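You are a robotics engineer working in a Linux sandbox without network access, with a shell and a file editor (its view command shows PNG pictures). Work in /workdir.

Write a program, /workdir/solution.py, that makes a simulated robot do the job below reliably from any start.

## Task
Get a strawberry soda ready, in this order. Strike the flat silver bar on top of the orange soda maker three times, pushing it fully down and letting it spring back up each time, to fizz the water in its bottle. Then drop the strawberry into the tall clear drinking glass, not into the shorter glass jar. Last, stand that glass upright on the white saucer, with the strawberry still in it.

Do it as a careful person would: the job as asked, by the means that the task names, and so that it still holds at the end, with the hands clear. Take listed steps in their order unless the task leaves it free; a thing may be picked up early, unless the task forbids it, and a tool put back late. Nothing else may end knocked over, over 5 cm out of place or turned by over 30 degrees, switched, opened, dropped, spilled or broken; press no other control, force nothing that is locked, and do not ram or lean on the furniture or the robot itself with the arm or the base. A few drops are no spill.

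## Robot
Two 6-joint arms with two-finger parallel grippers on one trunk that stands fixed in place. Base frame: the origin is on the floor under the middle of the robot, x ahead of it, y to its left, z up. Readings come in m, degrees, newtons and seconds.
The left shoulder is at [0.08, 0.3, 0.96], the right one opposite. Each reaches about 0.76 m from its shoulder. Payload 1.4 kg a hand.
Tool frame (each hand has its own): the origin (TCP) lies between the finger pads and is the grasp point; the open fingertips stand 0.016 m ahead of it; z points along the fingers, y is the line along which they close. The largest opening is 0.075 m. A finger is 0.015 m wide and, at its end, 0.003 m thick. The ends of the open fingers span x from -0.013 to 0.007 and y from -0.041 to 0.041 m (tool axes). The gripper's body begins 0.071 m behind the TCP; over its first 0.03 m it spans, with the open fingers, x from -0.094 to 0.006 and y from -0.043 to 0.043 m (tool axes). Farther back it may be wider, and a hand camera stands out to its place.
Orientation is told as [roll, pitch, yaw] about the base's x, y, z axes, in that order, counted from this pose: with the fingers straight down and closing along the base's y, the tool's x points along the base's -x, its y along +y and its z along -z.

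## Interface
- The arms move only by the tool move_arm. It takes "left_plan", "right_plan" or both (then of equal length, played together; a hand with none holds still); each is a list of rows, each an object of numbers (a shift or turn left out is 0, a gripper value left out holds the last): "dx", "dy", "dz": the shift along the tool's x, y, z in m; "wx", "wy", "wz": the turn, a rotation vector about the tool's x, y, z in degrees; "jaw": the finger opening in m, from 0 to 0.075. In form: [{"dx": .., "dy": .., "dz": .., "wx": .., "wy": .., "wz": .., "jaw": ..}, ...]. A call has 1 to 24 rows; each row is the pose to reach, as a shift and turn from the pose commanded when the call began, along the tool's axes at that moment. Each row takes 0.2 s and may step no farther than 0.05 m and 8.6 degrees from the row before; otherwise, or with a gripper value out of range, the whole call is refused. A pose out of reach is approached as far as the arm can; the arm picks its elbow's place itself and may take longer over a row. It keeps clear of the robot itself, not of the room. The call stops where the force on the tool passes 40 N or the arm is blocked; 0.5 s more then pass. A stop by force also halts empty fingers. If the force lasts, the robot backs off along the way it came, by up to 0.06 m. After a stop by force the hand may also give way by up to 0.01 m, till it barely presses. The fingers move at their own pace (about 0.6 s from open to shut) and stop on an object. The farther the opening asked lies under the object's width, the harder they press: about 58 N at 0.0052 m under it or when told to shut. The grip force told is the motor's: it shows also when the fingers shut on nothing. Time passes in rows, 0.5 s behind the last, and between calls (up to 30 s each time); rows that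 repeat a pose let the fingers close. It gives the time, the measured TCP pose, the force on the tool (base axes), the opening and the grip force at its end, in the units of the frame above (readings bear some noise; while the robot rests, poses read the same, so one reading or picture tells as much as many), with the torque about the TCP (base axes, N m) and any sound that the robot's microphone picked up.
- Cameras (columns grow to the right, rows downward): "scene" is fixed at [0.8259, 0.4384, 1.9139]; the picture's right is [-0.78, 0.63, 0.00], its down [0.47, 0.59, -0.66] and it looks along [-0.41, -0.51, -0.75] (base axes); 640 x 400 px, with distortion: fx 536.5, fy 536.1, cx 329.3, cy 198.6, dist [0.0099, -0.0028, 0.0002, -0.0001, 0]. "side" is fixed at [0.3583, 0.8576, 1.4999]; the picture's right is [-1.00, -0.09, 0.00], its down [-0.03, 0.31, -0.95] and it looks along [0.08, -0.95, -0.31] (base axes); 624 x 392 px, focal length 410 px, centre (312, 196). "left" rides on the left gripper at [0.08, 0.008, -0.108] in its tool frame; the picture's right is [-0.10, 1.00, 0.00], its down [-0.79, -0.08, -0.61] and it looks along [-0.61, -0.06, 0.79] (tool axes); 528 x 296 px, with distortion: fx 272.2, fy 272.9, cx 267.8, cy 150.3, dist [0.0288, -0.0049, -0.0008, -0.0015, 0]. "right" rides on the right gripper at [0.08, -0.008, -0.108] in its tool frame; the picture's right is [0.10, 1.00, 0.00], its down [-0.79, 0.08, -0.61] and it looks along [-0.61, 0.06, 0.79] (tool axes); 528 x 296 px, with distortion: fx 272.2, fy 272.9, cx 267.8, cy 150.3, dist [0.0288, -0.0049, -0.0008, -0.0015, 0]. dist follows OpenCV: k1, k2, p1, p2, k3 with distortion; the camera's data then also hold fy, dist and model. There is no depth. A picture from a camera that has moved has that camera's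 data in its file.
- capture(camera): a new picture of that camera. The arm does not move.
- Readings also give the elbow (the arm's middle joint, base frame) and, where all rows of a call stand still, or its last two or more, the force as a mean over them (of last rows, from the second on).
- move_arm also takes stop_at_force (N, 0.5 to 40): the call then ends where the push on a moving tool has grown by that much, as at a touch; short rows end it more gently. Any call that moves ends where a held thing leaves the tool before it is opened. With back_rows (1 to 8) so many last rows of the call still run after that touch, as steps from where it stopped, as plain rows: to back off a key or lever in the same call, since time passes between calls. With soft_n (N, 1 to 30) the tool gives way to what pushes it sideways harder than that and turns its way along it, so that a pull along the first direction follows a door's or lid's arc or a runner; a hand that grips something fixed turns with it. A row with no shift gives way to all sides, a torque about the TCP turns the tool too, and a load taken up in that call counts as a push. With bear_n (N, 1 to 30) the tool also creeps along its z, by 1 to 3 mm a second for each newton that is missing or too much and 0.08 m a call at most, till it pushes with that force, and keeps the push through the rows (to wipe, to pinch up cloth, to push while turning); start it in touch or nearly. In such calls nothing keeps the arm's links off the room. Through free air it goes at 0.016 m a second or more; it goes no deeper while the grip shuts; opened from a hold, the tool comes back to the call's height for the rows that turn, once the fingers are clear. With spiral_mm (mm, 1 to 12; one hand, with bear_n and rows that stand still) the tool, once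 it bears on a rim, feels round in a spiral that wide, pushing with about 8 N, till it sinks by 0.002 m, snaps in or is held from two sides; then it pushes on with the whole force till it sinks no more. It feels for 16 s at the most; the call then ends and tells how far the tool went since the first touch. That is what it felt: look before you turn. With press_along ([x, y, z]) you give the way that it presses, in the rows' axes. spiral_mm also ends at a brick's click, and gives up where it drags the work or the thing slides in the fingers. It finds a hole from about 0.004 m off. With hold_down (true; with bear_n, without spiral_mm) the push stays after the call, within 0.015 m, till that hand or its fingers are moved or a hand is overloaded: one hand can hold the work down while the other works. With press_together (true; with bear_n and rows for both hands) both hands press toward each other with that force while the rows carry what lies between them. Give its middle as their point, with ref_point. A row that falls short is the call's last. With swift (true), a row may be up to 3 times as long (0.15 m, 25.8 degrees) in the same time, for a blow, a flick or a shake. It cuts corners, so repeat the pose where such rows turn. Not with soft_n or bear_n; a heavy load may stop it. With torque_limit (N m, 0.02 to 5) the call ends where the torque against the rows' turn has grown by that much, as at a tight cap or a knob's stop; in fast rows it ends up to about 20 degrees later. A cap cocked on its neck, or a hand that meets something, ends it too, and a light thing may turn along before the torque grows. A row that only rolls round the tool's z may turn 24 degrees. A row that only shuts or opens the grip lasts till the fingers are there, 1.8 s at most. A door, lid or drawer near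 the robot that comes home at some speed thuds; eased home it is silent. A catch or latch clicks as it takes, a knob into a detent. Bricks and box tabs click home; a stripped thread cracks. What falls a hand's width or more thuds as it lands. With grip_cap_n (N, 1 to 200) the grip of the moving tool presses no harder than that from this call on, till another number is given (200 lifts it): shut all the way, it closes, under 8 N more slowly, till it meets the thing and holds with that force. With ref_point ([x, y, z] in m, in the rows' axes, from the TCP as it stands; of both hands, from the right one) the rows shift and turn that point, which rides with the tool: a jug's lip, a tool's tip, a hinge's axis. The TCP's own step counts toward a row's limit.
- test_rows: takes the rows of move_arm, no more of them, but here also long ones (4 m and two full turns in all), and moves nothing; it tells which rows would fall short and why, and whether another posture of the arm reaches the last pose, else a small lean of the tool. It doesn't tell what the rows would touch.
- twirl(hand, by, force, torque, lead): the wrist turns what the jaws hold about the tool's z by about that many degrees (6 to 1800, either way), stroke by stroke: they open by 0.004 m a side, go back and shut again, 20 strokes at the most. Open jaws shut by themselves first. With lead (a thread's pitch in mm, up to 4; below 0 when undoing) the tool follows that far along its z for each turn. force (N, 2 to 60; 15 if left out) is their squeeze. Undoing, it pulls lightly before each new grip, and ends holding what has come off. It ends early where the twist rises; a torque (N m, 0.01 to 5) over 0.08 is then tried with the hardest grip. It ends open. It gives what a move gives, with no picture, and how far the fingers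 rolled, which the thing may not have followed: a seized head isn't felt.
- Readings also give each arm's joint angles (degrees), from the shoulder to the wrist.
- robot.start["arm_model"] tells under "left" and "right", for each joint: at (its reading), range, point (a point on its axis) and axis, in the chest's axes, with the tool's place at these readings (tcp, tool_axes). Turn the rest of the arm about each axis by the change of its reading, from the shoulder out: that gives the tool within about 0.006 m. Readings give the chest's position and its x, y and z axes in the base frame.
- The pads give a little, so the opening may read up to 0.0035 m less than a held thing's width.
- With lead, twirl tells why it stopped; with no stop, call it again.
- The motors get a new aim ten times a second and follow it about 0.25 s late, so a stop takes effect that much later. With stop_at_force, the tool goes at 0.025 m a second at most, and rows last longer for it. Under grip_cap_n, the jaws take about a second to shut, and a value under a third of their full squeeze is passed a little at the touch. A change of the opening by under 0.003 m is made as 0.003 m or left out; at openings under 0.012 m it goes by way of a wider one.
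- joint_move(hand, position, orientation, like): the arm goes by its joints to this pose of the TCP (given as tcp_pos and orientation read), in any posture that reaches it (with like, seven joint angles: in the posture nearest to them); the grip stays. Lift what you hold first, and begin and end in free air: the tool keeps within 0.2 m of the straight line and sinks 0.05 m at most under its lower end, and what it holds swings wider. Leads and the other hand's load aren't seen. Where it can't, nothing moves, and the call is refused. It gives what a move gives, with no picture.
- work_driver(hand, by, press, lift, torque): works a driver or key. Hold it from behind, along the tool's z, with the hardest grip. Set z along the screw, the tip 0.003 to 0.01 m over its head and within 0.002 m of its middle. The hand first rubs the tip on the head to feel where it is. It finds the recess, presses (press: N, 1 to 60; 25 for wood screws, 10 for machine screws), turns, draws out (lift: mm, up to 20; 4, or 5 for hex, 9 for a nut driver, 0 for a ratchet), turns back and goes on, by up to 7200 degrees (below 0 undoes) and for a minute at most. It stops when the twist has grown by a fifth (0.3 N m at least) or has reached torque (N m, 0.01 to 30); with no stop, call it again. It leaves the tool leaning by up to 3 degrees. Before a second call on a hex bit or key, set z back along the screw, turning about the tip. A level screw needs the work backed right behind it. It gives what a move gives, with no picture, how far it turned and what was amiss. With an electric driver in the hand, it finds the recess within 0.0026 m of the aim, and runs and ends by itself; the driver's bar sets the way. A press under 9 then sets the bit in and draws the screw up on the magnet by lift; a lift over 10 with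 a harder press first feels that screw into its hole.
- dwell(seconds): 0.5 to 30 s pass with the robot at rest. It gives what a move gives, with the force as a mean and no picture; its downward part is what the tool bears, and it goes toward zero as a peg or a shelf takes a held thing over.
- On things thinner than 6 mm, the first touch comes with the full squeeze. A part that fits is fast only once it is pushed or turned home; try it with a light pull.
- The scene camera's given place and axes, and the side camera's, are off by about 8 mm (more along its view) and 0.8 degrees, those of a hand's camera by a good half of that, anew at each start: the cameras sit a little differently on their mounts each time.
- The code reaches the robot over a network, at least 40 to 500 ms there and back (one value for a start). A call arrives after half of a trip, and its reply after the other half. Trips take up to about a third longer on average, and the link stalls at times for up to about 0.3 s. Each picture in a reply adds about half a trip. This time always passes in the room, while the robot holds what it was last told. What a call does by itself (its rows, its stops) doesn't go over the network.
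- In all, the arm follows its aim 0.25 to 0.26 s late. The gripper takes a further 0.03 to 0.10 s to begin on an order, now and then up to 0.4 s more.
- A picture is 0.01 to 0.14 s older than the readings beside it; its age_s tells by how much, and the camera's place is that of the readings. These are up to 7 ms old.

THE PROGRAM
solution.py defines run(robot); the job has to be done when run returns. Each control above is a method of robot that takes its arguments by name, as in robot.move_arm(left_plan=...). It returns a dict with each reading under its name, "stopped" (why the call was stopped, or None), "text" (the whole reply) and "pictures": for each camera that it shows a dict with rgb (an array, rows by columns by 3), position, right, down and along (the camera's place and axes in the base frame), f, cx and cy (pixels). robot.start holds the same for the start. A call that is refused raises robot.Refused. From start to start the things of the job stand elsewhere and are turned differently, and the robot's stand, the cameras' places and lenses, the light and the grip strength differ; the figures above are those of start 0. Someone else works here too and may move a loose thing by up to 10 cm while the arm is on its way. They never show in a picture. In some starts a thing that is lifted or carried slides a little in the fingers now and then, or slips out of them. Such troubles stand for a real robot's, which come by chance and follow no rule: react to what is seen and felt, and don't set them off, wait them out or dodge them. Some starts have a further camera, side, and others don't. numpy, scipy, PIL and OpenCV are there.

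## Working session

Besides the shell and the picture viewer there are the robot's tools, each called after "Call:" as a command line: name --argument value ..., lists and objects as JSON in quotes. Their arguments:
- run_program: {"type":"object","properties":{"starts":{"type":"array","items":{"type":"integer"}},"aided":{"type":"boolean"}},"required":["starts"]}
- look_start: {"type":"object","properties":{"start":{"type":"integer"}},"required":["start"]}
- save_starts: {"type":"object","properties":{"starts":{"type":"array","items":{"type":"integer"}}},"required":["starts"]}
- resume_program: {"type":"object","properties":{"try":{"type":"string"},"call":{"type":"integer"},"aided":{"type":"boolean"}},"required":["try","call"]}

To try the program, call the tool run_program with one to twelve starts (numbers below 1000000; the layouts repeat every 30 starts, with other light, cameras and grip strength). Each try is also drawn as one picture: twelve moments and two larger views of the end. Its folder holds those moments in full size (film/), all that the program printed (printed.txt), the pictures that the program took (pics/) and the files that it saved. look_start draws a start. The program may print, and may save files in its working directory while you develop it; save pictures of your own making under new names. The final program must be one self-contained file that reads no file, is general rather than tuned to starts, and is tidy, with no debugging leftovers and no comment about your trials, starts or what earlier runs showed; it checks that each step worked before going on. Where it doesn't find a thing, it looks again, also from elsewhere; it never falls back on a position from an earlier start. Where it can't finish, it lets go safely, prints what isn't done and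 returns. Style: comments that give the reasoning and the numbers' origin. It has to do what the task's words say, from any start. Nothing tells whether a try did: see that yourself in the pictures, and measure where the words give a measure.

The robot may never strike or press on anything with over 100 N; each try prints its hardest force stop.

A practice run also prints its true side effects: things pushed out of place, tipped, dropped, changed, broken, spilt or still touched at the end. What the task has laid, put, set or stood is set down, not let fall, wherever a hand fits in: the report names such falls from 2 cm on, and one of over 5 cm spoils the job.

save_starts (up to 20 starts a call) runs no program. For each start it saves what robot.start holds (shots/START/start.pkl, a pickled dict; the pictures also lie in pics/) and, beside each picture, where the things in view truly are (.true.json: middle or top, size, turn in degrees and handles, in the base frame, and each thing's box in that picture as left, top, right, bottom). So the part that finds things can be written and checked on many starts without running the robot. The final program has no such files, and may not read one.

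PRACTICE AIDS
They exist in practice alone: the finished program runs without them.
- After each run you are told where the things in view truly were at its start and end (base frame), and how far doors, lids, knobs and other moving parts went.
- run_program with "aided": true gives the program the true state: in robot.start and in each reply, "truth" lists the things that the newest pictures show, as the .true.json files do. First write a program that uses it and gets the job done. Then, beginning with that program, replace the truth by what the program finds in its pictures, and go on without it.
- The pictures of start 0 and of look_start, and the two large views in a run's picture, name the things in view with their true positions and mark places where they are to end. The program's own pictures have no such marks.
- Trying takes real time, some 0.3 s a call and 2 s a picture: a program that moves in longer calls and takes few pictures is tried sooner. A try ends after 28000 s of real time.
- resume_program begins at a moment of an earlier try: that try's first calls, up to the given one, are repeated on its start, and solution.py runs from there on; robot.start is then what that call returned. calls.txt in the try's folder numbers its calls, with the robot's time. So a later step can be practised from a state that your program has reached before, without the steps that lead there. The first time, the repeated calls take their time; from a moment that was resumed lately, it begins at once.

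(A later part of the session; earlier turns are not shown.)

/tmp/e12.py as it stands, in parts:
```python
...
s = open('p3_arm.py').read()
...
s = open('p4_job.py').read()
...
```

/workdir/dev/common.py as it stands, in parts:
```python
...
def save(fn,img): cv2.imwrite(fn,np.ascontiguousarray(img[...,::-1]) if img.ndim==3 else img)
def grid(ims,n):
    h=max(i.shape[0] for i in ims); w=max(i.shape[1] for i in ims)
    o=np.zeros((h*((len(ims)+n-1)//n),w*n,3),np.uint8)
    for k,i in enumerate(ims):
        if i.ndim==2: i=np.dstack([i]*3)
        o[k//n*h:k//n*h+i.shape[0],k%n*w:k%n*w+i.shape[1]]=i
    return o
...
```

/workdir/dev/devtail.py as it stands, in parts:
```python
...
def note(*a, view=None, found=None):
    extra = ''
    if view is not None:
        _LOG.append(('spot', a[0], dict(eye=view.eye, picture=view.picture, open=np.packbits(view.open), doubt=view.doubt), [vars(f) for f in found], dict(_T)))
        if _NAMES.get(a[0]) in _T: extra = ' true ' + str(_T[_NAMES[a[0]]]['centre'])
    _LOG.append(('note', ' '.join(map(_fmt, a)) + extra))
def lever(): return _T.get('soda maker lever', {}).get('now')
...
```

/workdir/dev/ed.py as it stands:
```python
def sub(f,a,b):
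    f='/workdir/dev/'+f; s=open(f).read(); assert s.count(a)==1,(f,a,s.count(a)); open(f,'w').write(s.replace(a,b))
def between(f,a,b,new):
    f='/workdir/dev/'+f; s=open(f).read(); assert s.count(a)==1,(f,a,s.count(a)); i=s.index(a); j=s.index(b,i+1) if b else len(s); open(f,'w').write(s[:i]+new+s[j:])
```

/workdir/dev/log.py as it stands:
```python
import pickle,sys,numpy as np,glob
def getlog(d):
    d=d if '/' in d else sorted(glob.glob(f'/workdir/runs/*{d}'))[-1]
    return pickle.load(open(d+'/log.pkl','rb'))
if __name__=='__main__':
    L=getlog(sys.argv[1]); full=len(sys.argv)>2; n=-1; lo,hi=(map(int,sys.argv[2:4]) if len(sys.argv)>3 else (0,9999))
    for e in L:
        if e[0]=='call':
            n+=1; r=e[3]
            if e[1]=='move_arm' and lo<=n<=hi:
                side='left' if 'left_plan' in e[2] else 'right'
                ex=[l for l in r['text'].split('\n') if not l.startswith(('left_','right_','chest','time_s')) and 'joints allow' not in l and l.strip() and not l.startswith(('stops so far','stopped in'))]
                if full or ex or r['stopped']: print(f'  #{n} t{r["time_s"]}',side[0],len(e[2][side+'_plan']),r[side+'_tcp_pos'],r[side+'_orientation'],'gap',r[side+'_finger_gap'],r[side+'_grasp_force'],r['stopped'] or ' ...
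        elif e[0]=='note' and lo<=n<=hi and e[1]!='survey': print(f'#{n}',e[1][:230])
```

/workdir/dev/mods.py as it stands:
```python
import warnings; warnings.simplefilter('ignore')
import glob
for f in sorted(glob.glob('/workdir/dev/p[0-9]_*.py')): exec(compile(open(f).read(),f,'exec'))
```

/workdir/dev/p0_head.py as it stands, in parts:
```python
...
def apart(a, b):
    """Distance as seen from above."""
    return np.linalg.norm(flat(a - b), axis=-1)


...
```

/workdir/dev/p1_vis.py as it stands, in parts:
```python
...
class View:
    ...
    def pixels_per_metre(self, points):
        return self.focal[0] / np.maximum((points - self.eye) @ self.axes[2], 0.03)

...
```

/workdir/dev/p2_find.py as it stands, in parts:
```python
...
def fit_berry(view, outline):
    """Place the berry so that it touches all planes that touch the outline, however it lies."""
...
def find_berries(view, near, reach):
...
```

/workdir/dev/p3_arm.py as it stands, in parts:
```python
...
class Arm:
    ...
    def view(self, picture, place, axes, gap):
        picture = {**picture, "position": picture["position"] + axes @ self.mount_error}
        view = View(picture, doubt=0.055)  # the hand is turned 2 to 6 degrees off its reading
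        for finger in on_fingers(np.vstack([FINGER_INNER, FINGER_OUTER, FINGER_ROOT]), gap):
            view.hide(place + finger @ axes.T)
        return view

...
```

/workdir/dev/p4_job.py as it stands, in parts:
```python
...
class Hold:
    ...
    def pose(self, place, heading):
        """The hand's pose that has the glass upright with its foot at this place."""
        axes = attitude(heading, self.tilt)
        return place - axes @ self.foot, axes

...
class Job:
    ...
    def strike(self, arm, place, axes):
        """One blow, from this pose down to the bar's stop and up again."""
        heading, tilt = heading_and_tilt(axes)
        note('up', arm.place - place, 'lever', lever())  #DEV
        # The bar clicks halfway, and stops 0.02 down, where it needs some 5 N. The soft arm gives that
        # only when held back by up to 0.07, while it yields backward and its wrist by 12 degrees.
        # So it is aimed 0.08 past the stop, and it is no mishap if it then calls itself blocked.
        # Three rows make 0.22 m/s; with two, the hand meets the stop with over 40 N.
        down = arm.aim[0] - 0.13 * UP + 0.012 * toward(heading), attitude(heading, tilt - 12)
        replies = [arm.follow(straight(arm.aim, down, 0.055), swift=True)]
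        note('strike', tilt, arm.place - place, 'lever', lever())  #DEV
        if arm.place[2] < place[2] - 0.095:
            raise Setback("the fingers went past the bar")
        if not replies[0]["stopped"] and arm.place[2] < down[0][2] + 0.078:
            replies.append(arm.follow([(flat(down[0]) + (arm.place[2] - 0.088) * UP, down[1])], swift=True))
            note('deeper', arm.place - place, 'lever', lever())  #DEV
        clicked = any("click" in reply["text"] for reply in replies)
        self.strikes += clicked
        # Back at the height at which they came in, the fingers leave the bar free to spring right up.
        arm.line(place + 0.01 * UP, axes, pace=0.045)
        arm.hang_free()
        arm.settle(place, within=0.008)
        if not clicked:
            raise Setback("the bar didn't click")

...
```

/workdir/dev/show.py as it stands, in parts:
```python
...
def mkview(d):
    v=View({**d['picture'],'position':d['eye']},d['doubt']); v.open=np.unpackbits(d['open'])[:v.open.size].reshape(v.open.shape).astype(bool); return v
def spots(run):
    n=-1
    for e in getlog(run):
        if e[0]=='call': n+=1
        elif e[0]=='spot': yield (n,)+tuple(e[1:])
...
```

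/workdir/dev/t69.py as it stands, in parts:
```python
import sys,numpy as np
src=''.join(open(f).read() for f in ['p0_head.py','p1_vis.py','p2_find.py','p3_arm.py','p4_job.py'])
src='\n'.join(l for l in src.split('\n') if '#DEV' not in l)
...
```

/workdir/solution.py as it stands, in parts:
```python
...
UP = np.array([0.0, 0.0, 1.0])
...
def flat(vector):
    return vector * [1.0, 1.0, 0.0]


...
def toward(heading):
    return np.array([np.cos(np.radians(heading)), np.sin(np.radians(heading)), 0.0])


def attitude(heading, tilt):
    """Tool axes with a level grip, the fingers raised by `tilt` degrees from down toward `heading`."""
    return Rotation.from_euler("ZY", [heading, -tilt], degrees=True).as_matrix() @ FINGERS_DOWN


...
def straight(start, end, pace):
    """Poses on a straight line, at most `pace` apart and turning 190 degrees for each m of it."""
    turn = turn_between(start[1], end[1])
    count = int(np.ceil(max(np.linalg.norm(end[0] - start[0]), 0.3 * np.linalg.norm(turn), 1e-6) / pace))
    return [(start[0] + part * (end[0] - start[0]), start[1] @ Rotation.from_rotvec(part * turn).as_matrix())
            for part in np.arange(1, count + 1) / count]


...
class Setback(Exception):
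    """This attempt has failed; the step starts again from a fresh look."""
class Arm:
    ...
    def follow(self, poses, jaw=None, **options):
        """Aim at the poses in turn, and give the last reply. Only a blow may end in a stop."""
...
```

```bash
cd /workdir/dev; cat show.py; python3 show.py 115_start25 83 88 100 114; sed -n 1,110p p1_vis.py; grep -n "def find_berries" -A48 p2_find.py
```

```text
import sys
from mods import *
from common import *
from log import getlog
def mkview(d):
    v=View({**d['picture'],'position':d['eye']},d['doubt']); v.open=np.unpackbits(d['open'])[:v.open.size].reshape(v.open.shape).astype(bool); return v
def spots(run):
    n=-1
    for e in getlog(run):
        if e[0]=='call': n+=1
        elif e[0]=='spot': yield (n,)+tuple(e[1:])
def draw(v,name,found,s=1,T=None):
    im=cv2.resize(v.rgb,None,fx=s,fy=s,interpolation=cv2.INTER_CUBIC) if s!=1 else v.rgb.copy()
    for k,f in enumerate(found[:1]):
        f=Sighting(**f) if isinstance(f,dict) else f
        def rg(r,h): a=np.linspace(0,2*np.pi,40); return v.project(f.place+np.c_[r*np.cos(a),r*np.sin(a),np.full(40,h)]@f.axes.T)
        c=(0,255,0)
        if name=='glass': poly(im,rg(.033,.11),c,s); poly(im,rg(.027,.008),c,s)
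        elif name=='saucer': poly(im,rg(.07,.023),c,s)
        elif name=='strawberry': poly(im,rg(.0135,.008),c,s)
        elif name=='soda maker':
            for pts,_ in MAKER_PARTS:
                h=cv2.convexHull(v.project(f.place+pts@f.axes.T).astype(np.float32))[:,0]; poly(im,np.vstack([h,h[:1]]),c,s)
    return im
if __name__=='__main__':
    run=sys.argv[1]; want=list(map(int,sys.argv[2:]))
    ims=[]
    for n,name,d,found,T in spots(run):
        if want and n not in want: continue
        v=mkview(d); ims.append(label(draw(v,name,found),f'{n} {name} '+(f"{found[0]['score']:.2f} {found[0]['share']:.2f}" if found else '-')))
    save('/workdir/dev/o.png',grid(ims,3 if len(ims)>4 else 2))


# ---------------------------------------------------------------------------------------------
# Pictures
# ---------------------------------------------------------------------------------------------

class View:
    """One picture with its camera. Fitting needs only the steps across edges in a few layers."""

    def __init__(self, picture, doubt=0.015):
        self.eye = np.array(picture["position"], float)
        # A camera that is turned wrong sees the counter lean, but still from its own true height.
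        self.lean, self.doubt = np.zeros(2), doubt  # rad
        self.height, self.height_doubt = self.eye[2] - COUNTER, 0.012
        self.axes = np.array([picture["right"], picture["down"], picture["along"]], float)
        self.focal = np.array([picture["f"], picture.get("fy", picture["f"])], float)
        self.centre = np.array([picture["cx"], picture["cy"]], float)
        self.rgb = picture['rgb']; self.picture = picture  #DEV
        self.dist = np.array(picture.get("dist", np.zeros(5)), float)
        # Logarithms make steps independent of the lighting; the 8 tames the grain in shadows.
        red, green, blue = np.moveaxis(np.log(picture["rgb"].astype(np.float32) + 8), 2, 0)
        # The kitchen is mostly grey, so the median of a colour is the camera's cast.
        warm, yellow = (layer - np.median(layer) for layer in (red - green, green - blue))
        # (warm, yellow) is (1.2, 0.1) on the berry, (0.7, 0.5) on the soda maker and (0.4, 0.6)
        # on wood. In "tint" the marble's brown veins cancel, while glass and china add 0.02 a wall;
        # it is left out on and beside strong colours, which would drown that. Glass dims grey but
        # only dulls orange, so warmth counts as "light", and either shows as a step down.
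        loud = cv2.dilate((cv2.blur(warm, (3, 3)) > 0.3).astype(np.uint8), np.ones((5, 5), np.uint8)) > 0
        self.layers = {"light": (red + green + blue) / 3 + np.maximum(warm - 0.15, 0),
                       "tint": np.where(loud, np.nan, green - 0.65 * red - 0.35 * blue),
                       "plain": np.clip((0.3 - np.abs(warm + yellow)) / 0.15, 0, 1),
                       "red": warm - 1.5 * np.maximum(yellow, 0),
                       "orange": np.clip(np.minimum(warm - 0.7 * yellow, yellow - 0.1) / 0.2, 0, 1)}
        self.open = np.ones(red.shape, bool)  # False where the fingers hide the room
        self.blurred = {}

    def trust(self, sighting):
        """Take the counter to lie as it did under a thing that was seen from much the same pose."""
        up = sighting.axes[:, 2]
        self.lean, self.doubt = up[:2] / up[2], 0.015
        self.height, self.height_doubt = (self.eye - sighting.place) @ up, 0.004
        return self

    def project(self, points):
        seen = (points - self.eye) @ self.axes.T
        depth = np.maximum(seen[..., 2], 0.005)
        x, y = np.clip(seen[..., 0] / depth, -2, 2), np.clip(seen[..., 1] / depth, -2, 2)
        k1, k2, p1, p2, k3 = self.dist
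        r2 = x * x + y * y
        radial = 1 + r2 * (k1 + r2 * (k2 + r2 * k3))
        return np.stack([x * radial + 2 * p1 * x * y + p2 * (r2 + 2 * x * x),
                         y * radial + 2 * p2 * x * y + p1 * (r2 + 2 * y * y)], -1) * self.focal + self.centre

    def rays(self, pixels):
        ideal = (np.asarray(pixels, float) - self.centre) / self.focal
        ideal = cv2.undistortPoints(ideal.reshape(-1, 1, 2), np.eye(3), self.dist)[:, 0]
        return unit(np.c_[ideal, np.ones(len(ideal))] @ self.axes)

    def pixels_per_metre(self, points):
        return self.focal[0] / np.maximum((points - self.eye) @ self.axes[2], 0.03)

    def hide(self, points):
        """Leave out what a convex body with these corners covers, and 3 px around it."""
        covered = np.zeros(self.open.shape, np.uint8)
        cv2.fillConvexPoly(covered, cv2.convexHull(np.round(self.project(points)).astype(np.int32)), 1)
        self.open &= cv2.dilate(covered, np.ones((7, 7), np.uint8)) == 0
        self.blurred = {}

    def sample(self, layer, blur, pixels):
        """Blurred values at rows of pixels; NaN where hidden or outside the picture."""
        if (layer, blur) not in self.blurred:
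            known = self.open & np.isfinite(self.layers[layer])
            image = (cv2.GaussianBlur(np.where(known, self.layers[layer], 0), (0, 0), blur)
                     / (cv2.GaussianBlur(known.astype(np.float32), (0, 0), blur) + 1e-6))
            self.blurred[layer, blur] = np.where(known, image, np.nan).astype(np.float32)
        return cv2.remap(self.blurred[layer, blur], pixels.astype(np.float32), None,
                         cv2.INTER_LINEAR, borderValue=np.nan)

    def edge(self, points, inward):
        """Pixels and inward normals of curves (a row each), given the way inward in the room."""
        pixels = self.project(points)
        normals = unit(np.gradient(pixels, axis=1))[..., ::-1] * [1, -1]
        normals *= np.sign((normals * (self.project(points + 1e-3 * inward) - pixels)).sum(-1, keepdims=True))
        return pixels, normals

    def step(self, layer, edge, width):
        """Inside minus outside, taken `width` px to either side of an edge."""
        pixels, normals = edge
        return (self.sample(layer, 0.6 * width, pixels + width * normals)
                - self.sample(layer, 0.6 * width, pixels - width * normals))

    def groove(self, layer, edge, width):
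        """By how much a line is darker than the darker of its two sides, `width` px off."""
        pixels, normals = edge
        inside, line, outside = (self.sample(layer, 0.3 * width, pixels + side * width * normals) for side in (1, 0, -1))
        return np.minimum(inside, outside) - line


def refine(score, starts, spread, widths, count=200):
    """Climb score(tries, width) from each start by the cross-entropy method, from blurred to sharp."""
    noise = np.random.default_rng(0)
    means = np.array(starts, float)[:, None]
    covers = np.diag(np.square(spread))[None]
    for width in np.repeat(widths, 4):
        tries = means + noise.standard_normal((count, len(spread))) @ np.linalg.cholesky(covers).swapaxes(1, 2)
        scores = score(tries.reshape(-1, len(spread)), width).reshape(-1, count, 1)
        steps = np.take_along_axis(tries, np.argsort(-scores, 1)[:, :count // 8], 1) - means
        covers = 0.3 * covers + 0.7 * steps.swapaxes(1, 2) @ steps / steps.shape[1]
        means = means + steps.mean(1, keepdims=True)
    return means[:, 0]
203:def find_berries(view, near, reach):
204-    red = cv2.GaussianBlur(view.layers["red"], (0, 0), 0.7)
205-    # Seen from its stalk, the ring of leaves cuts the red in two; gaps of up to 0.006 are bridged.
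206-    bridge = cv2.getStructuringElement(cv2.MORPH_ELLIPSE, (min(int(0.006 * view.pixels_per_metre(near)), 15) | 1,) * 2)
207-    whole = cv2.morphologyEx((red > 0.25).astype(np.uint8), cv2.MORPH_CLOSE, bridge)
208-    outlines, _ = cv2.findContours(whole & view.open, cv2.RETR_EXTERNAL, cv2.CHAIN_APPROX_NONE)
209-    found = []
210-    for outline in outlines:
211-        left, top, width, height = cv2.boundingRect(outline)
212-        if cv2.contourArea(outline) >= 12 and red[top:top + height, left:left + width].max() > 0.55:
213-            found.append(fit_berry(view, outline[:, 0]))
214-    return sorted((berry for berry in found if berry and apart(berry.place, near) < reach),
215-                  key=lambda berry: -berry.score)
216-
217-
218-def over_berry(view):
219-    """The line of sight over the top of the berry in a held glass, at worst the steepest in view."""
220-    # The hand's camera hangs upside down, and the glass fills the middle of its picture.
221-    column = int(view.centre[0])
222-    red = (view.layers["red"] > 0.25)[:int(view.centre[1]), column - 70:column + 70]
223-    _, _, patches, _ = cv2.connectedComponentsWithStats(red.astype(np.uint8))
224-    _, row = max([(100, 0)] + [(area, top + height) for _, top, _, height, area in patches[1:]])
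225-    return view.rays([(column, row)])[0]
226-
227-
228-def block(low, high, rounding=0.0):
229-    """Points that span a box with rounded edges."""
230-    low, high = np.array(low), np.array(high)
231-    corner = (high - low) / 2 - rounding + rounding * unit(np.array(list(itertools.product((0, 1), repeat=3)))[1:])
232-    return np.vstack([(low + high) / 2 + corner * signs for signs in itertools.product((-1, 1), repeat=3)])
233-
234-
235-def pillar(x, *rings):
236-    """Points that span an upright round part, from its rings' (radius, height)."""
237-    angles = spread_over(0, 2 * np.pi, 20)
238-    return np.vstack([np.c_[x + radius * np.cos(angles), radius * np.sin(angles), np.full(20, height)]
239-                      for radius, height in rings])
240-
241-
242-# The soda maker (x runs from its middle to its back), fitted to its outline in pictures. Each part
243-# has 1 if it is orange, and hides those before it: plate, column, bottle, head, bar.
244-MAKER_PARTS = [(block((-0.12, -0.065, 0.0), (0.12, 0.065, 0.02), 0.008), 1),
245-               (pillar(0.066, (0.048, 0.02), (0.048, 0.329)), 1),
246-               (pillar(-0.05, (0.04, 0.025), (0.04, 0.135), (0.019, 0.27)), 0),
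247-               (block((-0.087, -0.037, 0.27), (0.05, 0.037, 0.329), 0.015), 1),
248-               (block((-0.1, -0.018, 0.352), (0.065, 0.018, 0.362)), 0)]
249-BAR_END = np.array([-0.09, 0.0, 0.362])  # on top of the bar, 0.01 from its free end
250-
251-
```

View /workdir/dev/o.png

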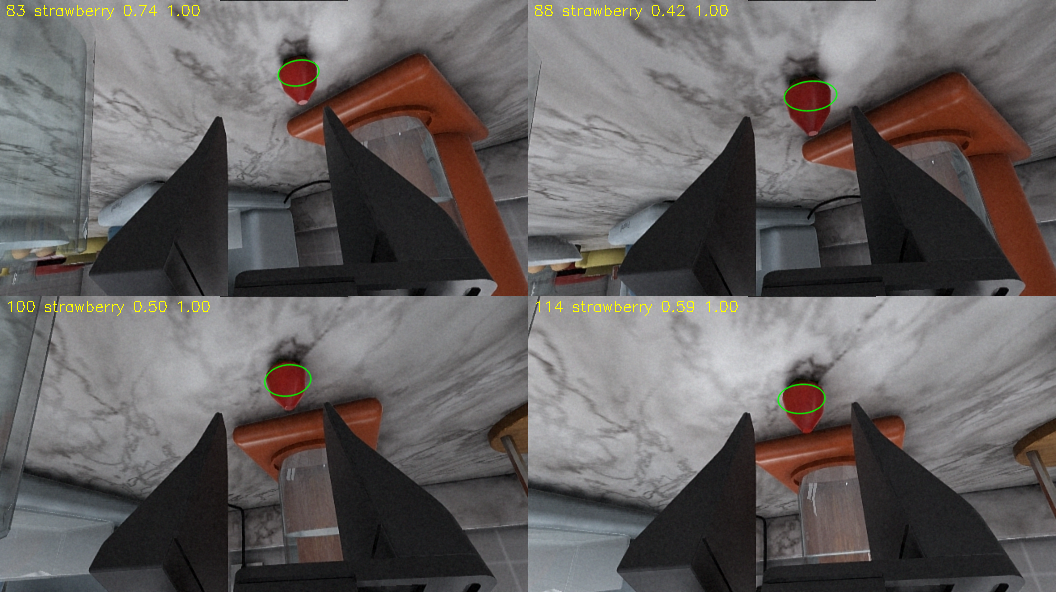

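```bash
cd /workdir/dev; sed -n 160,202p p2_find.py; cat > t105.py <<'E'
import sys
from show import *
run=sys.argv[1]; want=list(map(int,sys.argv[2:])); ims=[]
for n,name,d,found,T in spots(run):
    if n not in want: continue
    v=mkview(d); red=cv2.GaussianBlur(v.layers['red'],(0,0),.7)
    im=v.rgb.copy(); im[red>0.25]=(0,160,255); im[red>0.55]=(0,255,0)
    g=np.clip(red*200+60,0,255).astype(np.uint8)
    ims+= [im,np.dstack([g]*3)]
    print(n,np.percentile(red[red>0.25],[10,30,50,70,90]).round(2))
save('/workdir/dev/o.png',grid(ims,2))
E
python3 t105.py 115_start25 88 100 114
```

```text
# The berry's side, as (radius, height over its centre) when it stands on its leaves.
BERRY_PROFILE = np.array([(0.007, -0.0145), (0.0135, -0.0075), (0.011, 0.0045), (0.0025, 0.0155)])


def berry_extent(cosines):
    """How far the berry reaches from its centre in directions at these cosines to its axis."""
    cosines = np.clip(cosines, -1, 1)[..., None]
    return (BERRY_PROFILE[:, 0] * np.sqrt(1 - cosines ** 2) + BERRY_PROFILE[:, 1] * cosines).max(-1)


def fit_berry(view, outline):
    """Place the berry so that it touches all planes that touch the outline, however it lies."""
    rays = view.rays(outline)
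    middle = unit(rays.mean(0))
    across = unit(np.cross(middle, view.axes[0]))
    angles = spread_over(0, 2 * np.pi, 24)
    ways = np.cos(angles) * across + np.sin(angles) * np.cross(middle, across)
    slopes = (rays @ ways.T) / (rays @ middle)[:, None]
    # Where the outline runs along a finger or the picture's edge, it isn't the berry's own.
    free = cv2.erode(view.open.astype(np.uint8), np.ones((5, 5), np.uint8), borderValue=0)
    columns, rows = outline[slopes.argmax(0)].T
    own = free[rows, columns] > 0
    if own.sum() < 10:
        return None
    normals = unit(ways - slopes.max(0)[:, None] * middle)[own]
    distance = BERRY_RADIUS / np.mean(slopes.max(0))
    # The outline is good to about a pixel as a whole. The counter's height is the second gauge of
    # distance, good to 8 mm and to what the camera's doubtful tilt makes of the way there.
    edge_doubt = (distance / view.focal[0] + 0.0002) * np.sqrt(len(normals)) / 2
    counter_doubt = 0.008 + view.doubt * distance * np.linalg.norm(flat(middle))
    lies = np.vstack([UP, unit(np.random.default_rng(0).standard_normal((150, 3)))])
    depths = berry_extent(-lies[:, 2])
    system = np.vstack([normals / edge_doubt, UP / counter_doubt])
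    wanted = np.vstack([-berry_extent(normals @ lies.T) / edge_doubt,
                        (COUNTER + depths - view.eye[2]) / counter_doubt])
    centres = np.linalg.lstsq(system, wanted, rcond=None)[0]
    misfits = ((system @ centres - wanted) ** 2).sum(0)
    misfits[1:] += 0.15  # it stands unless the outline says otherwise
    best = np.argmin(misfits)
    return Sighting(view.eye + centres[:, best] - depths[best] * UP, np.eye(3),
                    0.8 * np.exp(-misfits[best] / 20), own.mean())


88 [0.29 0.62 0.92 1.09 1.21]
100 [0.37 0.86 1.01 1.11 1.21]
114 [0.4  0.84 0.96 1.04 1.14]
```

View /workdir/dev/o.png

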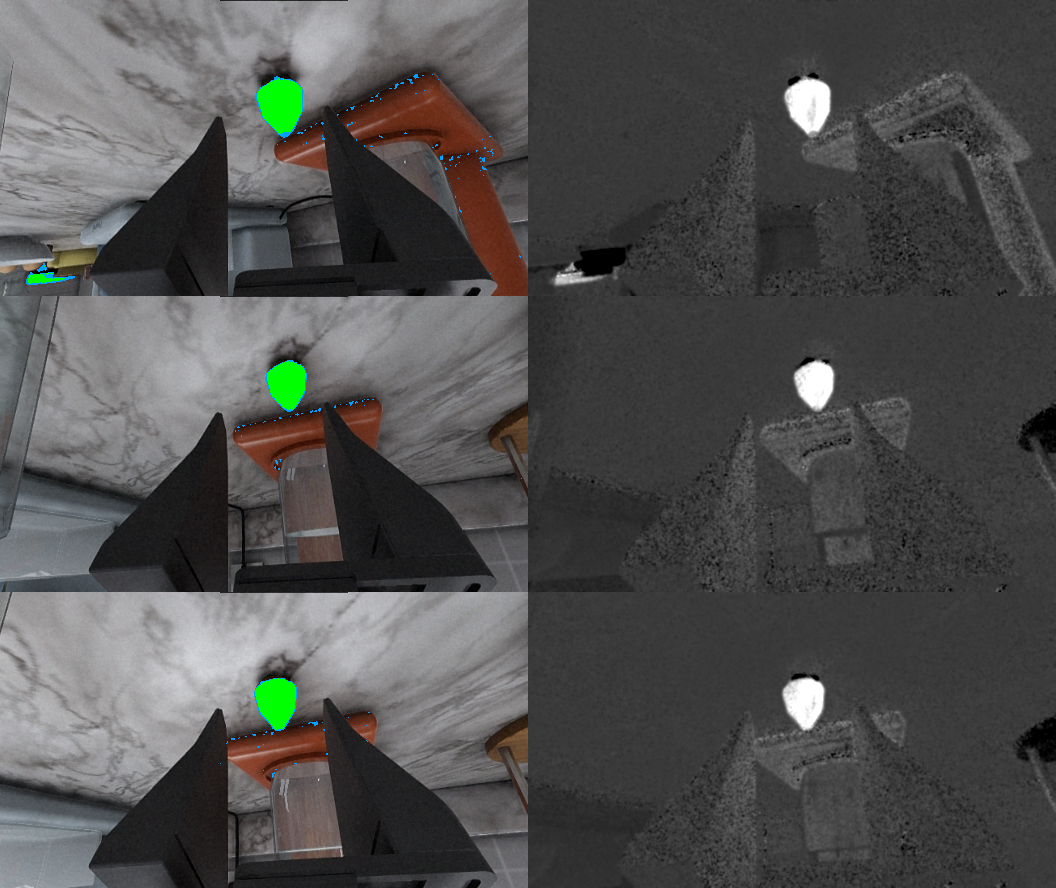

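```bash
cd /workdir/dev; cat mods.py; cat > t106.py <<'E'
import sys,glob,os,pickle
from show import *
import mods
from scipy import ndimage
def find2(view, near, reach):
    red = cv2.GaussianBlur(view.layers["red"], (0, 0), 0.7)
    _, patches = cv2.connectedComponents((red > 0.25).astype(np.uint8))
    kept = np.isin(patches, patches[red > 0.55]).astype(np.uint8)
    bridge = cv2.getStructuringElement(cv2.MORPH_ELLIPSE, (min(int(0.006 * view.pixels_per_metre(near)), 15) | 1,) * 2)
    whole = cv2.morphologyEx(kept, cv2.MORPH_CLOSE, bridge)
    outlines, _ = cv2.findContours(whole & view.open, cv2.RETR_EXTERNAL, cv2.CHAIN_APPROX_NONE)
    found = [fit_berry(view, outline[:, 0]) for outline in outlines if cv2.contourArea(outline) >= 12]
    return sorted((berry for berry in found if berry and apart(berry.place, near) < reach), key=lambda berry: -berry.score)
tot=0
for d in sorted(glob.glob('/workdir/runs/*_start*')):
    k=int(d.split('/')[-1][:3])
    if k<45 or not os.path.exists(d+'/log.pkl'): continue
    try: S=list(spots(d))
    except Exception: continue
    for n,name,dd,found,T in S:
        if name not in('strawberry','glass') or 'strawberry' not in T: continue
        c=np.array(T['strawberry']['centre']); v=mkview(dd)
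        if name=='glass' and ('water glass' not in T or apart(c,np.array(T['water glass']['centre']))>0.03): continue
        a=find_berries(v,c,0.14); b=find2(v,c,0.14); tot+=1
        f=lambda x:[(((s.place-c+[0,0,.015])*1000).round().astype(int).tolist(),round(s.score,2)) for s in x]
        if len(a)!=len(b) or a and np.linalg.norm(a[0].place-b[0].place)>0.0012: print(d.split('/')[-1],n,name,f(a),f(b))
print(tot)
E
timeout 570 python3 t106.py
```

```text
import warnings; warnings.simplefilter('ignore')
import glob
for f in sorted(glob.glob('/workdir/dev/p[0-9]_*.py')): exec(compile(open(f).read(),f,'exec'))
051_start66 134 glass [([20, 0, -30], np.float64(0.7))] [([36, -9, -36], np.float64(0.59))]
051_start66 145 glass [([18, 2, -25], np.float64(0.7))] [([34, -7, -30], np.float64(0.56))]
055_start66 144 glass [([17, -1, -25], np.float64(0.73))] [([16, 3, -23], np.float64(0.72))]
055_start66 194 glass [([26, -3, -30], np.float64(0.7))] [([39, -11, -33], np.float64(0.59))]
055_start66 198 glass [([20, -1, -27], np.float64(0.71))] [([31, -8, -30], np.float64(0.54))]
060_start38 98 glass [([8, 4, 3], np.float64(0.02))] [([6, 5, 4], np.float64(0.03))]
078_start25 192 glass [([12, 0, -18], np.float64(0.78))] [([15, 0, -18], np.float64(0.75))]
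078_start38 103 glass [([8, 7, 5], np.float64(0.02))] [([11, 8, 4], np.float64(0.03))]
078_start52 77 strawberry [([-14, -11, 3], np.float64(0.76))] []
078_start52 87 strawberry [([-1, -10, 3], np.float64(0.75)), ([109, -41, 4], np.float64(0.01))] [([-1, -10, 3], np.float64(0.75))]
078_start72 195 glass [([19, -5, 0], np.float64(0.72))] [([21, -6, 0], np.float64(0.7))]
078_start72 201 glass [([17, -2, 1], np.float64(0.71))] [([21, -3, 1], np.float64(0.66))]
078_start72 206 glass [([15, -3, 0], np.float64(0.72))] [([17, -3, 0], np.float64(0.67))]
095_start66 123 glass [([14, 4, -28], np.float64(0.74))] [([23, -1, -29], np.float64(0.75))]
095_start66 130 glass [([22, -2, -24], np.float64(0.75))] [([22, -4, -24], np.float64(0.73))]
095_start71 135 glass [([8, -6, 3], np.float64(0.75))] [([7, -4, 3], np.float64(0.74))]
108_start25 131 glass [([8, 5, -23], np.float64(0.73))] [([28, -8, -26], np.float64(0.46))]
108_start36 238 glass [([18, 3, -25], np.float64(0.71))] [([39, 5, -26], np.float64(0.64))]
108_start66 172 glass [([19, -1, -30], np.float64(0.71))] [([38, -12, -36], np.float64(0.56))]
108_start66 175 glass [([21, -2, -26], np.float64(0.7))] [([41, -14, -32], np.float64(0.6))]
108_start66 177 glass [([18, -1, -25], np.float64(0.7))] [([36, -12, -31], np.float64(0.6))]
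115_start25 88 strawberry [([-6, 11, 1], np.float64(0.42))] [([0, 4, -6], np.float64(0.72))]
115_start25 100 strawberry [([-15, 6, 6], np.float64(0.5))] [([-7, 4, -3], np.float64(0.74))]
115_start25 111 strawberry [([-13, 6, 1], np.float64(0.56))] [([-6, 5, -5], np.float64(0.69))]
115_start25 114 strawberry [([-9, 5, 0], np.float64(0.59))] [([-5, 6, -2], np.float64(0.73))]
115_start36 150 glass [([8, 3, -29], np.float64(0.74))] [([49, -18, -41], np.float64(0.61))]
115_start36 157 glass [([17, -2, -28], np.float64(0.72))] []
115_start36 164 glass [([11, 3, -26], np.float64(0.73))] []
115_start36 189 glass [([22, -3, -27], np.float64(0.69))] [([39, -12, -28], np.float64(0.65))]
115_start52 88 strawberry [([-10, -6, -2], np.float64(0.64))] [([-7, -7, -3], np.float64(0.73))]
907
```

```bash
cd /workdir/dev; python3 - <<'E'
from ed import *
sub('t106.py','''    kept = np.isin(patches, patches[red > 0.55]).astype(np.uint8)
''','''    kept = np.isin(patches, patches[red > np.maximum(0.25, 0.4 * cv2.dilate(red, np.ones((35, 35))))]).astype(np.uint8)
''')
sub('t106.py','''    found = [fit_berry(view, outline[:, 0]) for outline in outlines if cv2.contourArea(outline) >= 12]
''','''    found = []
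    for outline in outlines:
        left, top, width, height = cv2.boundingRect(outline)
        if cv2.contourArea(outline) >= 12 and red[top:top + height, left:left + width].max() > 0.55:
            found.append(fit_berry(view, outline[:, 0]))
''')
sub('t106.py','round(s.score,2)','round(float(s.score),2)')
E
timeout 570 python3 t106.py
```

```text
060_start38 98 glass [([8, 4, 3], 0.02)] [([6, 5, 4], 0.03)]
078_start25 192 glass [([12, 0, -18], 0.78)] [([15, 0, -18], 0.75)]
078_start38 103 glass [([8, 7, 5], 0.02)] [([11, 8, 4], 0.03)]
078_start52 77 strawberry [([-14, -11, 3], 0.76)] []
078_start72 195 glass [([19, -5, 0], 0.72)] [([21, -6, 0], 0.7)]
095_start66 130 glass [([22, -2, -24], 0.75)] [([23, -3, -24], 0.75)]
095_start71 135 glass [([8, -6, 3], 0.75)] [([7, -4, 3], 0.74)]
115_start25 88 strawberry [([-6, 11, 1], 0.42)] [([0, 4, -6], 0.72)]
115_start25 100 strawberry [([-15, 6, 6], 0.5)] [([-7, 4, -3], 0.74)]
115_start25 111 strawberry [([-13, 6, 1], 0.56)] [([-6, 5, -5], 0.69)]
115_start25 114 strawberry [([-9, 5, 0], 0.59)] [([-5, 6, -2], 0.73)]
115_start52 88 strawberry [([-10, -6, -2], 0.64)] [([-7, -7, -3], 0.73)]
907
```

```bash
cd /workdir/dev; python3 t105.py 078_start52 77; cp o.png o1.png; python3 t105.py 115_start52 88; python3 -c "
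import cv2,numpy as np
cv2.imwrite('o.png',np.vstack([cv2.imread('o1.png'),cv2.imread('o.png')]))"; python3 log.py 078_start52 72 80 | cut -c1-200;  python3 log.py 115_start52 80 112 | cut -c1-200
```

```text
77 [0.32 0.69 1.06 1.2  1.31]
88 [0.39 0.81 1.08 1.21 1.3 ]
#72 strawberry [[[0.4910, -0.0320, 0.8830], 0.7800, 1.0000]] true [0.5, -0.026, 0.905]
#72 berry plan right [1.9036, 20.0000] 32.1123
  #73 t121.7 r 6 [0.4726, -0.0339, 1.0572] [0.2, -34.9, 2.0] gap 0.049 0.1  
  #74 t123.1 r 4 [0.4723, -0.03, 0.9562] [0.2, -20.5, 2.2] gap 0.049 0.0  
#75 strawberry [[[0.5040, -0.0240, 0.8920], 0.7200, 1.0000]] true [0.531, 0.004, 0.905]
  #76 t124.4 r 2 [0.4908, -0.0249, 0.9344] [0.0, -20.2, 1.9] gap 0.049 0.1  
#77 strawberry [[[0.5260, 0.0070, 0.8990], 0.7500, 0.4600]] true [0.547, 0.02, 0.905]
#77 SETBACK the strawberry isn't where it was
  #78 t125.2 r 1 [0.4913, -0.0251, 0.9343] [0.1, -20.3, 1.8] gap 0.049 0.0  
  #79 t126.2 r 2 [0.4827, -0.0285, 0.9489] [-0.7, -19.0, 2.1] gap 0.049 0.1  
  #80 t127.5 r 4 [0.4835, -0.0278, 1.05] [0.2, -38.3, 1.4] gap 0.049 0.1  
  #80 t131.3 r 7 [0.3151, -0.1674, 1.0556] [-0.3, -15.3, 27.5] gap 0.075 0.2  
#81 glass [[[0.3800, -0.1360, 0.8850], 0.7000, 0.9800], [[0.3800, -0.1370, 0.8820], 0.7000, 0.9700]] true [0.388, -0.132, 0.945]
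  #82 t133.8 r 5 [0.4275, -0.1102, 1.0561] [0.0, -24.7, 27.1] gap 0.075 0.0  
#83 strawberry [[[0.5500, -0.0620, 0.8850], 0.7900, 1.0000]] true [0.564, -0.054, 0.905]
#83 berry plan right [-4.0824, 35.0000] 26.2042
  #84 t136.0 r 7 [0.5186, -0.0613, 1.0562] [-0.1, -44.7, -3.7] gap 0.049 0.1  
  #85 t137.3 r 4 [0.5209, -0.0594, 0.9534] [-0.2, -35.7, -3.5] gap 0.049 0.1  
#86 strawberry [[[0.5560, -0.0610, 0.8870], 0.7800, 1.0000]] true [0.564, -0.054, 0.905]
  #87 t138.4 r 2 [0.5364, -0.0585, 0.9273] [0.4, -35.7, -4.3] gap 0.049 0.0  
#88 strawberry [[[0.5540, -0.0600, 0.8880], 0.6400, 1.0000]] true [0.564, -0.054, 0.905]
  #89 t139.2 r 1 [0.5451, -0.0626, 0.9126] [-0.4, -34.8, -4.0] gap 0.049 0.1  
  #90 t139.9 r 1 [0.5509, -0.0591, 0.9201] [0.4, -35.8, -4.5] gap 0.049 0.1  
  #91 t140.7 r 1 [0.5513, -0.0586, 0.9185] [0.4, -35.7, -4.4] gap 0.049 0.0  
  #92 t141.5 r 1 [0.5517, -0.0586, 0.9145] [0.4, -35.7, -4.5] gap 0.049 0.0  
  #93 t142.2 r 1 [0.5517, -0.0584, 0.9114] [0.5, -35.8, -4.5] gap 0.049 0.0  
  #94 t143.0 r 1 [0.552, -0.0586, 0.9075] [0.5, -35.8, -4.5] gap 0.049 0.0  
  #95 t143.7 r 1 [0.5519, -0.0583, 0.904] [0.5, -35.9, -4.5] gap 0.049 0.0  
  #96 t144.5 r 1 [0.5523, -0.0579, 0.9005] [0.6, -35.9, -4.5] gap 0.049 0.4  
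#96 lowest [0.0033, 0.0017, -0.0067] -0.0031
  #97 t145.2 r 1 [0.5524, -0.058, 0.9006] [0.6, -35.9, -4.5] gap 0.049 0.2  
  #98 t146.0 r 1 [0.5524, -0.058, 0.9006] [0.5, -35.9, -4.5] gap 0.049 0.0  
  #99 t146.8 r 1 [0.5524, -0.058, 0.9007] [0.5, -35.9, -4.5] gap 0.049 0.0  
  #100 t147.5 r 1 [0.5518, -0.0587, 0.9009] [0.3, -35.7, -4.4] gap 0.049 0.1  
  #101 t148.3 r 1 [0.5507, -0.0591, 0.9014] [0.1, -35.4, -4.3] gap 0.049 0.2  
#101 straddle [0.0017, 0.0005, -0.0058]
  #102 t150.0 r 1 [0.5508, -0.0582, 0.9034] [0.2, -35.2, -4.2] gap 0.03 0.0  
#102 strawberry gap 0.0305 0.0300 0.0000
  #103 t151.0 r 1 [0.5515, -0.0581, 0.9037] [0.4, -35.4, -4.3] gap 0.049 0.1  
  #104 t152.7 r 1 [0.5503, -0.0587, 0.9014] [0.1, -35.1, -4.1] gap 0.031 0.2  
#104 strawberry gap 0.0300 0.0310 0.2000
  #105 t153.7 r 1 [0.5504, -0.0587, 0.9016] [0.1, -35.1, -4.2] gap 0.048 0.1  
  #106 t155.4 r 1 [0.5505, -0.0589, 0.9016] [0.1, -35.1, -4.2] gap 0.03 0.1  
#106 strawberry gap 0.0300 0.0300 0.1000
  #107 t156.4 r 1 [0.5505, -0.0589, 0.9016] [0.1, -35.1, -4.2] gap 0.047 0.1  
  #108 t157.9 r 1 [0.5505, -0.0589, 0.9016] [0.1, -35.1, -4.2] gap 0.031 0.0  
#108 strawberry gap 0.0300 0.0310 0.0000
  #109 t158.9 r 1 [0.5505, -0.0589, 0.9015] [0.1, -35.1, -4.2] gap 0.046 0.2  
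  #110 t160.4 r 1 [0.5503, -0.0585, 0.9015] [0.1, -35.1, -4.2] gap 0.03 0.0  
#110 strawberry gap 0.0300 0.0300 0.0000
  #111 t161.4 r 1 [0.5504, -0.0588, 0.9016] [0.1, -35.1, -4.2] gap 0.049 0.0  
  #112 t162.9 r 1 [0.5504, -0.0585, 0.9015] [0.1, -35.1, -4.2] gap 0.031 0.1  
#112 strawberry gap 0.0300 0.0310 0.1000
```

View /workdir/dev/o.png

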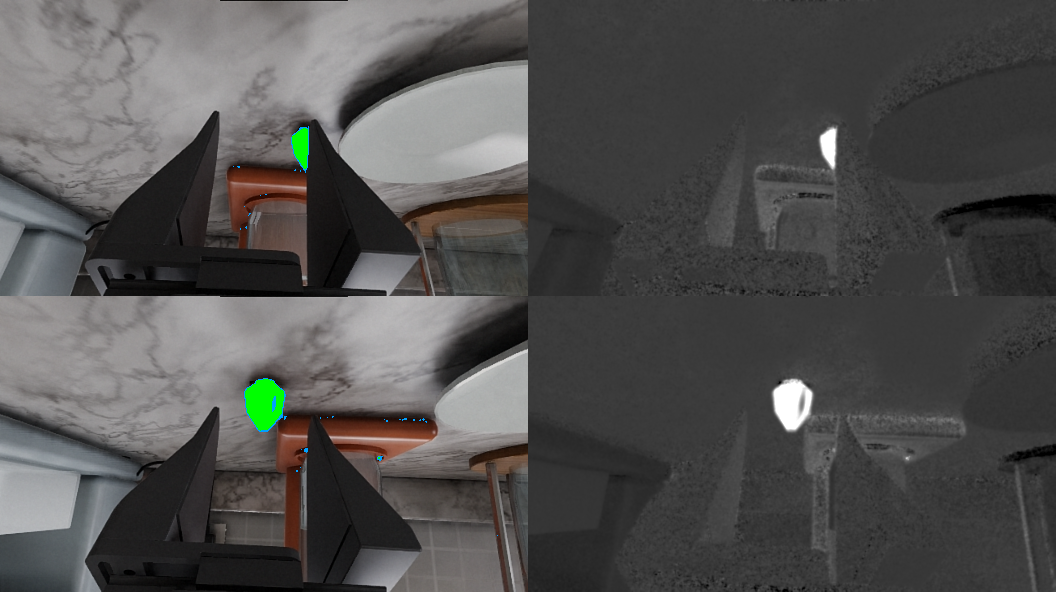

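```bash
cd /workdir/dev; python3 - <<'E'
from ed import *
sub('p2_find.py','''    # Seen from its stalk, the ring of leaves cuts the red in two; gaps of up to 0.006 are bridged.
''','''    # The orange soda maker has reddish specks, a third as red as the berry that they would stick to.
    _, patches = cv2.connectedComponents((red > 0.25).astype(np.uint8))
    parts = np.isin(patches, patches[red > np.maximum(0.25, 0.4 * cv2.dilate(red, np.ones((35, 35))))])
    # Seen from its stalk, the ring of leaves cuts the red in two; gaps of up to 0.006 are bridged.
''')
sub('p2_find.py','cv2.morphologyEx((red > 0.25).astype(np.uint8), cv2.MORPH_CLOSE, bridge)','cv2.morphologyEx(parts.astype(np.uint8), cv2.MORPH_CLOSE, bridge)')
between('p4_job.py','''        # The bar clicks halfway''','''        clicked = any(''','''        # The bar clicks halfway, and stops 0.02 down, where it needs some 5 N. The soft arm gives that
        # only when held back by up to 0.07, while it yields backward and its wrist by 12 degrees; held
        # back by 0.09, it calls itself blocked and lets up. The stop lies 0.04 to 0.06 under this pose.
        # Three rows make 0.2 m/s; with two, the hand meets the stop with over 40 N.
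        down = flat(arm.aim[0]) + (place[2] - 0.12) * UP + 0.012 * toward(heading), attitude(heading, tilt - 12)
        replies = [arm.follow(straight(arm.aim, down, 0.05), swift=True)]
        note('strike', tilt, arm.place - place, 'lever', lever())  #DEV
        if arm.place[2] < place[2] - 0.095:
            raise Setback("the fingers went past the bar")
        if not replies[0]["stopped"] and arm.place[2] < down[0][2] + 0.075:
            replies.append(arm.follow([(flat(down[0]) + (arm.place[2] - 0.083) * UP, down[1])], swift=True))
            note('deeper', arm.place - place, 'lever', lever())  #DEV
''')
E
grep -n "def strike" -A28 p4_job.py; cat ed.py; cat > fizzonly.py <<'E'

Job.drop_berry = lambda self: True
Job.place_glass = lambda self: True
E
cat p[0-9]_*.py devtail.py fizzonly.py > ../solution.py
```

```text
274:    def strike(self, arm, place, axes):
275-        """One blow, from this pose down to the bar's stop and up again."""
276-        heading, tilt = heading_and_tilt(axes)
277-        note('up', arm.place - place, 'lever', lever())  #DEV
278-        # The bar clicks halfway, and stops 0.02 down, where it needs some 5 N. The soft arm gives that
279-        # only when held back by up to 0.07, while it yields backward and its wrist by 12 degrees; held
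280-        # back by 0.09, it calls itself blocked and lets up. The stop lies 0.04 to 0.06 under this pose.
281-        # Three rows make 0.2 m/s; with two, the hand meets the stop with over 40 N.
282-        down = flat(arm.aim[0]) + (place[2] - 0.12) * UP + 0.012 * toward(heading), attitude(heading, tilt - 12)
283-        replies = [arm.follow(straight(arm.aim, down, 0.05), swift=True)]
284-        note('strike', tilt, arm.place - place, 'lever', lever())  #DEV
285-        if arm.place[2] < place[2] - 0.095:
286-            raise Setback("the fingers went past the bar")
287-        if not replies[0]["stopped"] and arm.place[2] < down[0][2] + 0.075:
288-            replies.append(arm.follow([(flat(down[0]) + (arm.place[2] - 0.083) * UP, down[1])], swift=True))
289-            note('deeper', arm.place - place, 'lever', lever())  #DEV
290-        clicked = any("click" in reply["text"] for reply in replies)
291-        self.strikes += clicked
292-        # Back at the height at which they came in, the fingers leave the bar free to spring right up.
293-        arm.line(place + 0.01 * UP, axes, pace=0.045)
294-        arm.hang_free()
295-        arm.settle(place, within=0.008)
296-        if not clicked:
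297-            raise Setback("the bar didn't click")
298-
299-    # The strawberry
300-
301-    def plan_berry_grip(self, arms, berry):
302-        """The best (arm, gripping pose, pose just before it) that keeps the hand off the other things."""
def sub(f,a,b):
    f='/workdir/dev/'+f; s=open(f).read(); assert s.count(a)==1,(f,a,s.count(a)); open(f,'w').write(s.replace(a,b))
def between(f,a,b,new):
    f='/workdir/dev/'+f; s=open(f).read(); assert s.count(a)==1,(f,a,s.count(a)); i=s.index(a); j=s.index(b,i+1) if b else len(s); open(f,'w').write(s[:i]+new+s[j:])
```

```bash
cd /workdir/dev; sed -i 's/if arm.place\[2\] < place\[2\] - 0.095:/if arm.place[2] < place[2] - 0.09:/' p4_job.py; cat p[0-9]_*.py devtail.py fizzonly.py > ../solution.py
```

```text
(no output)
```

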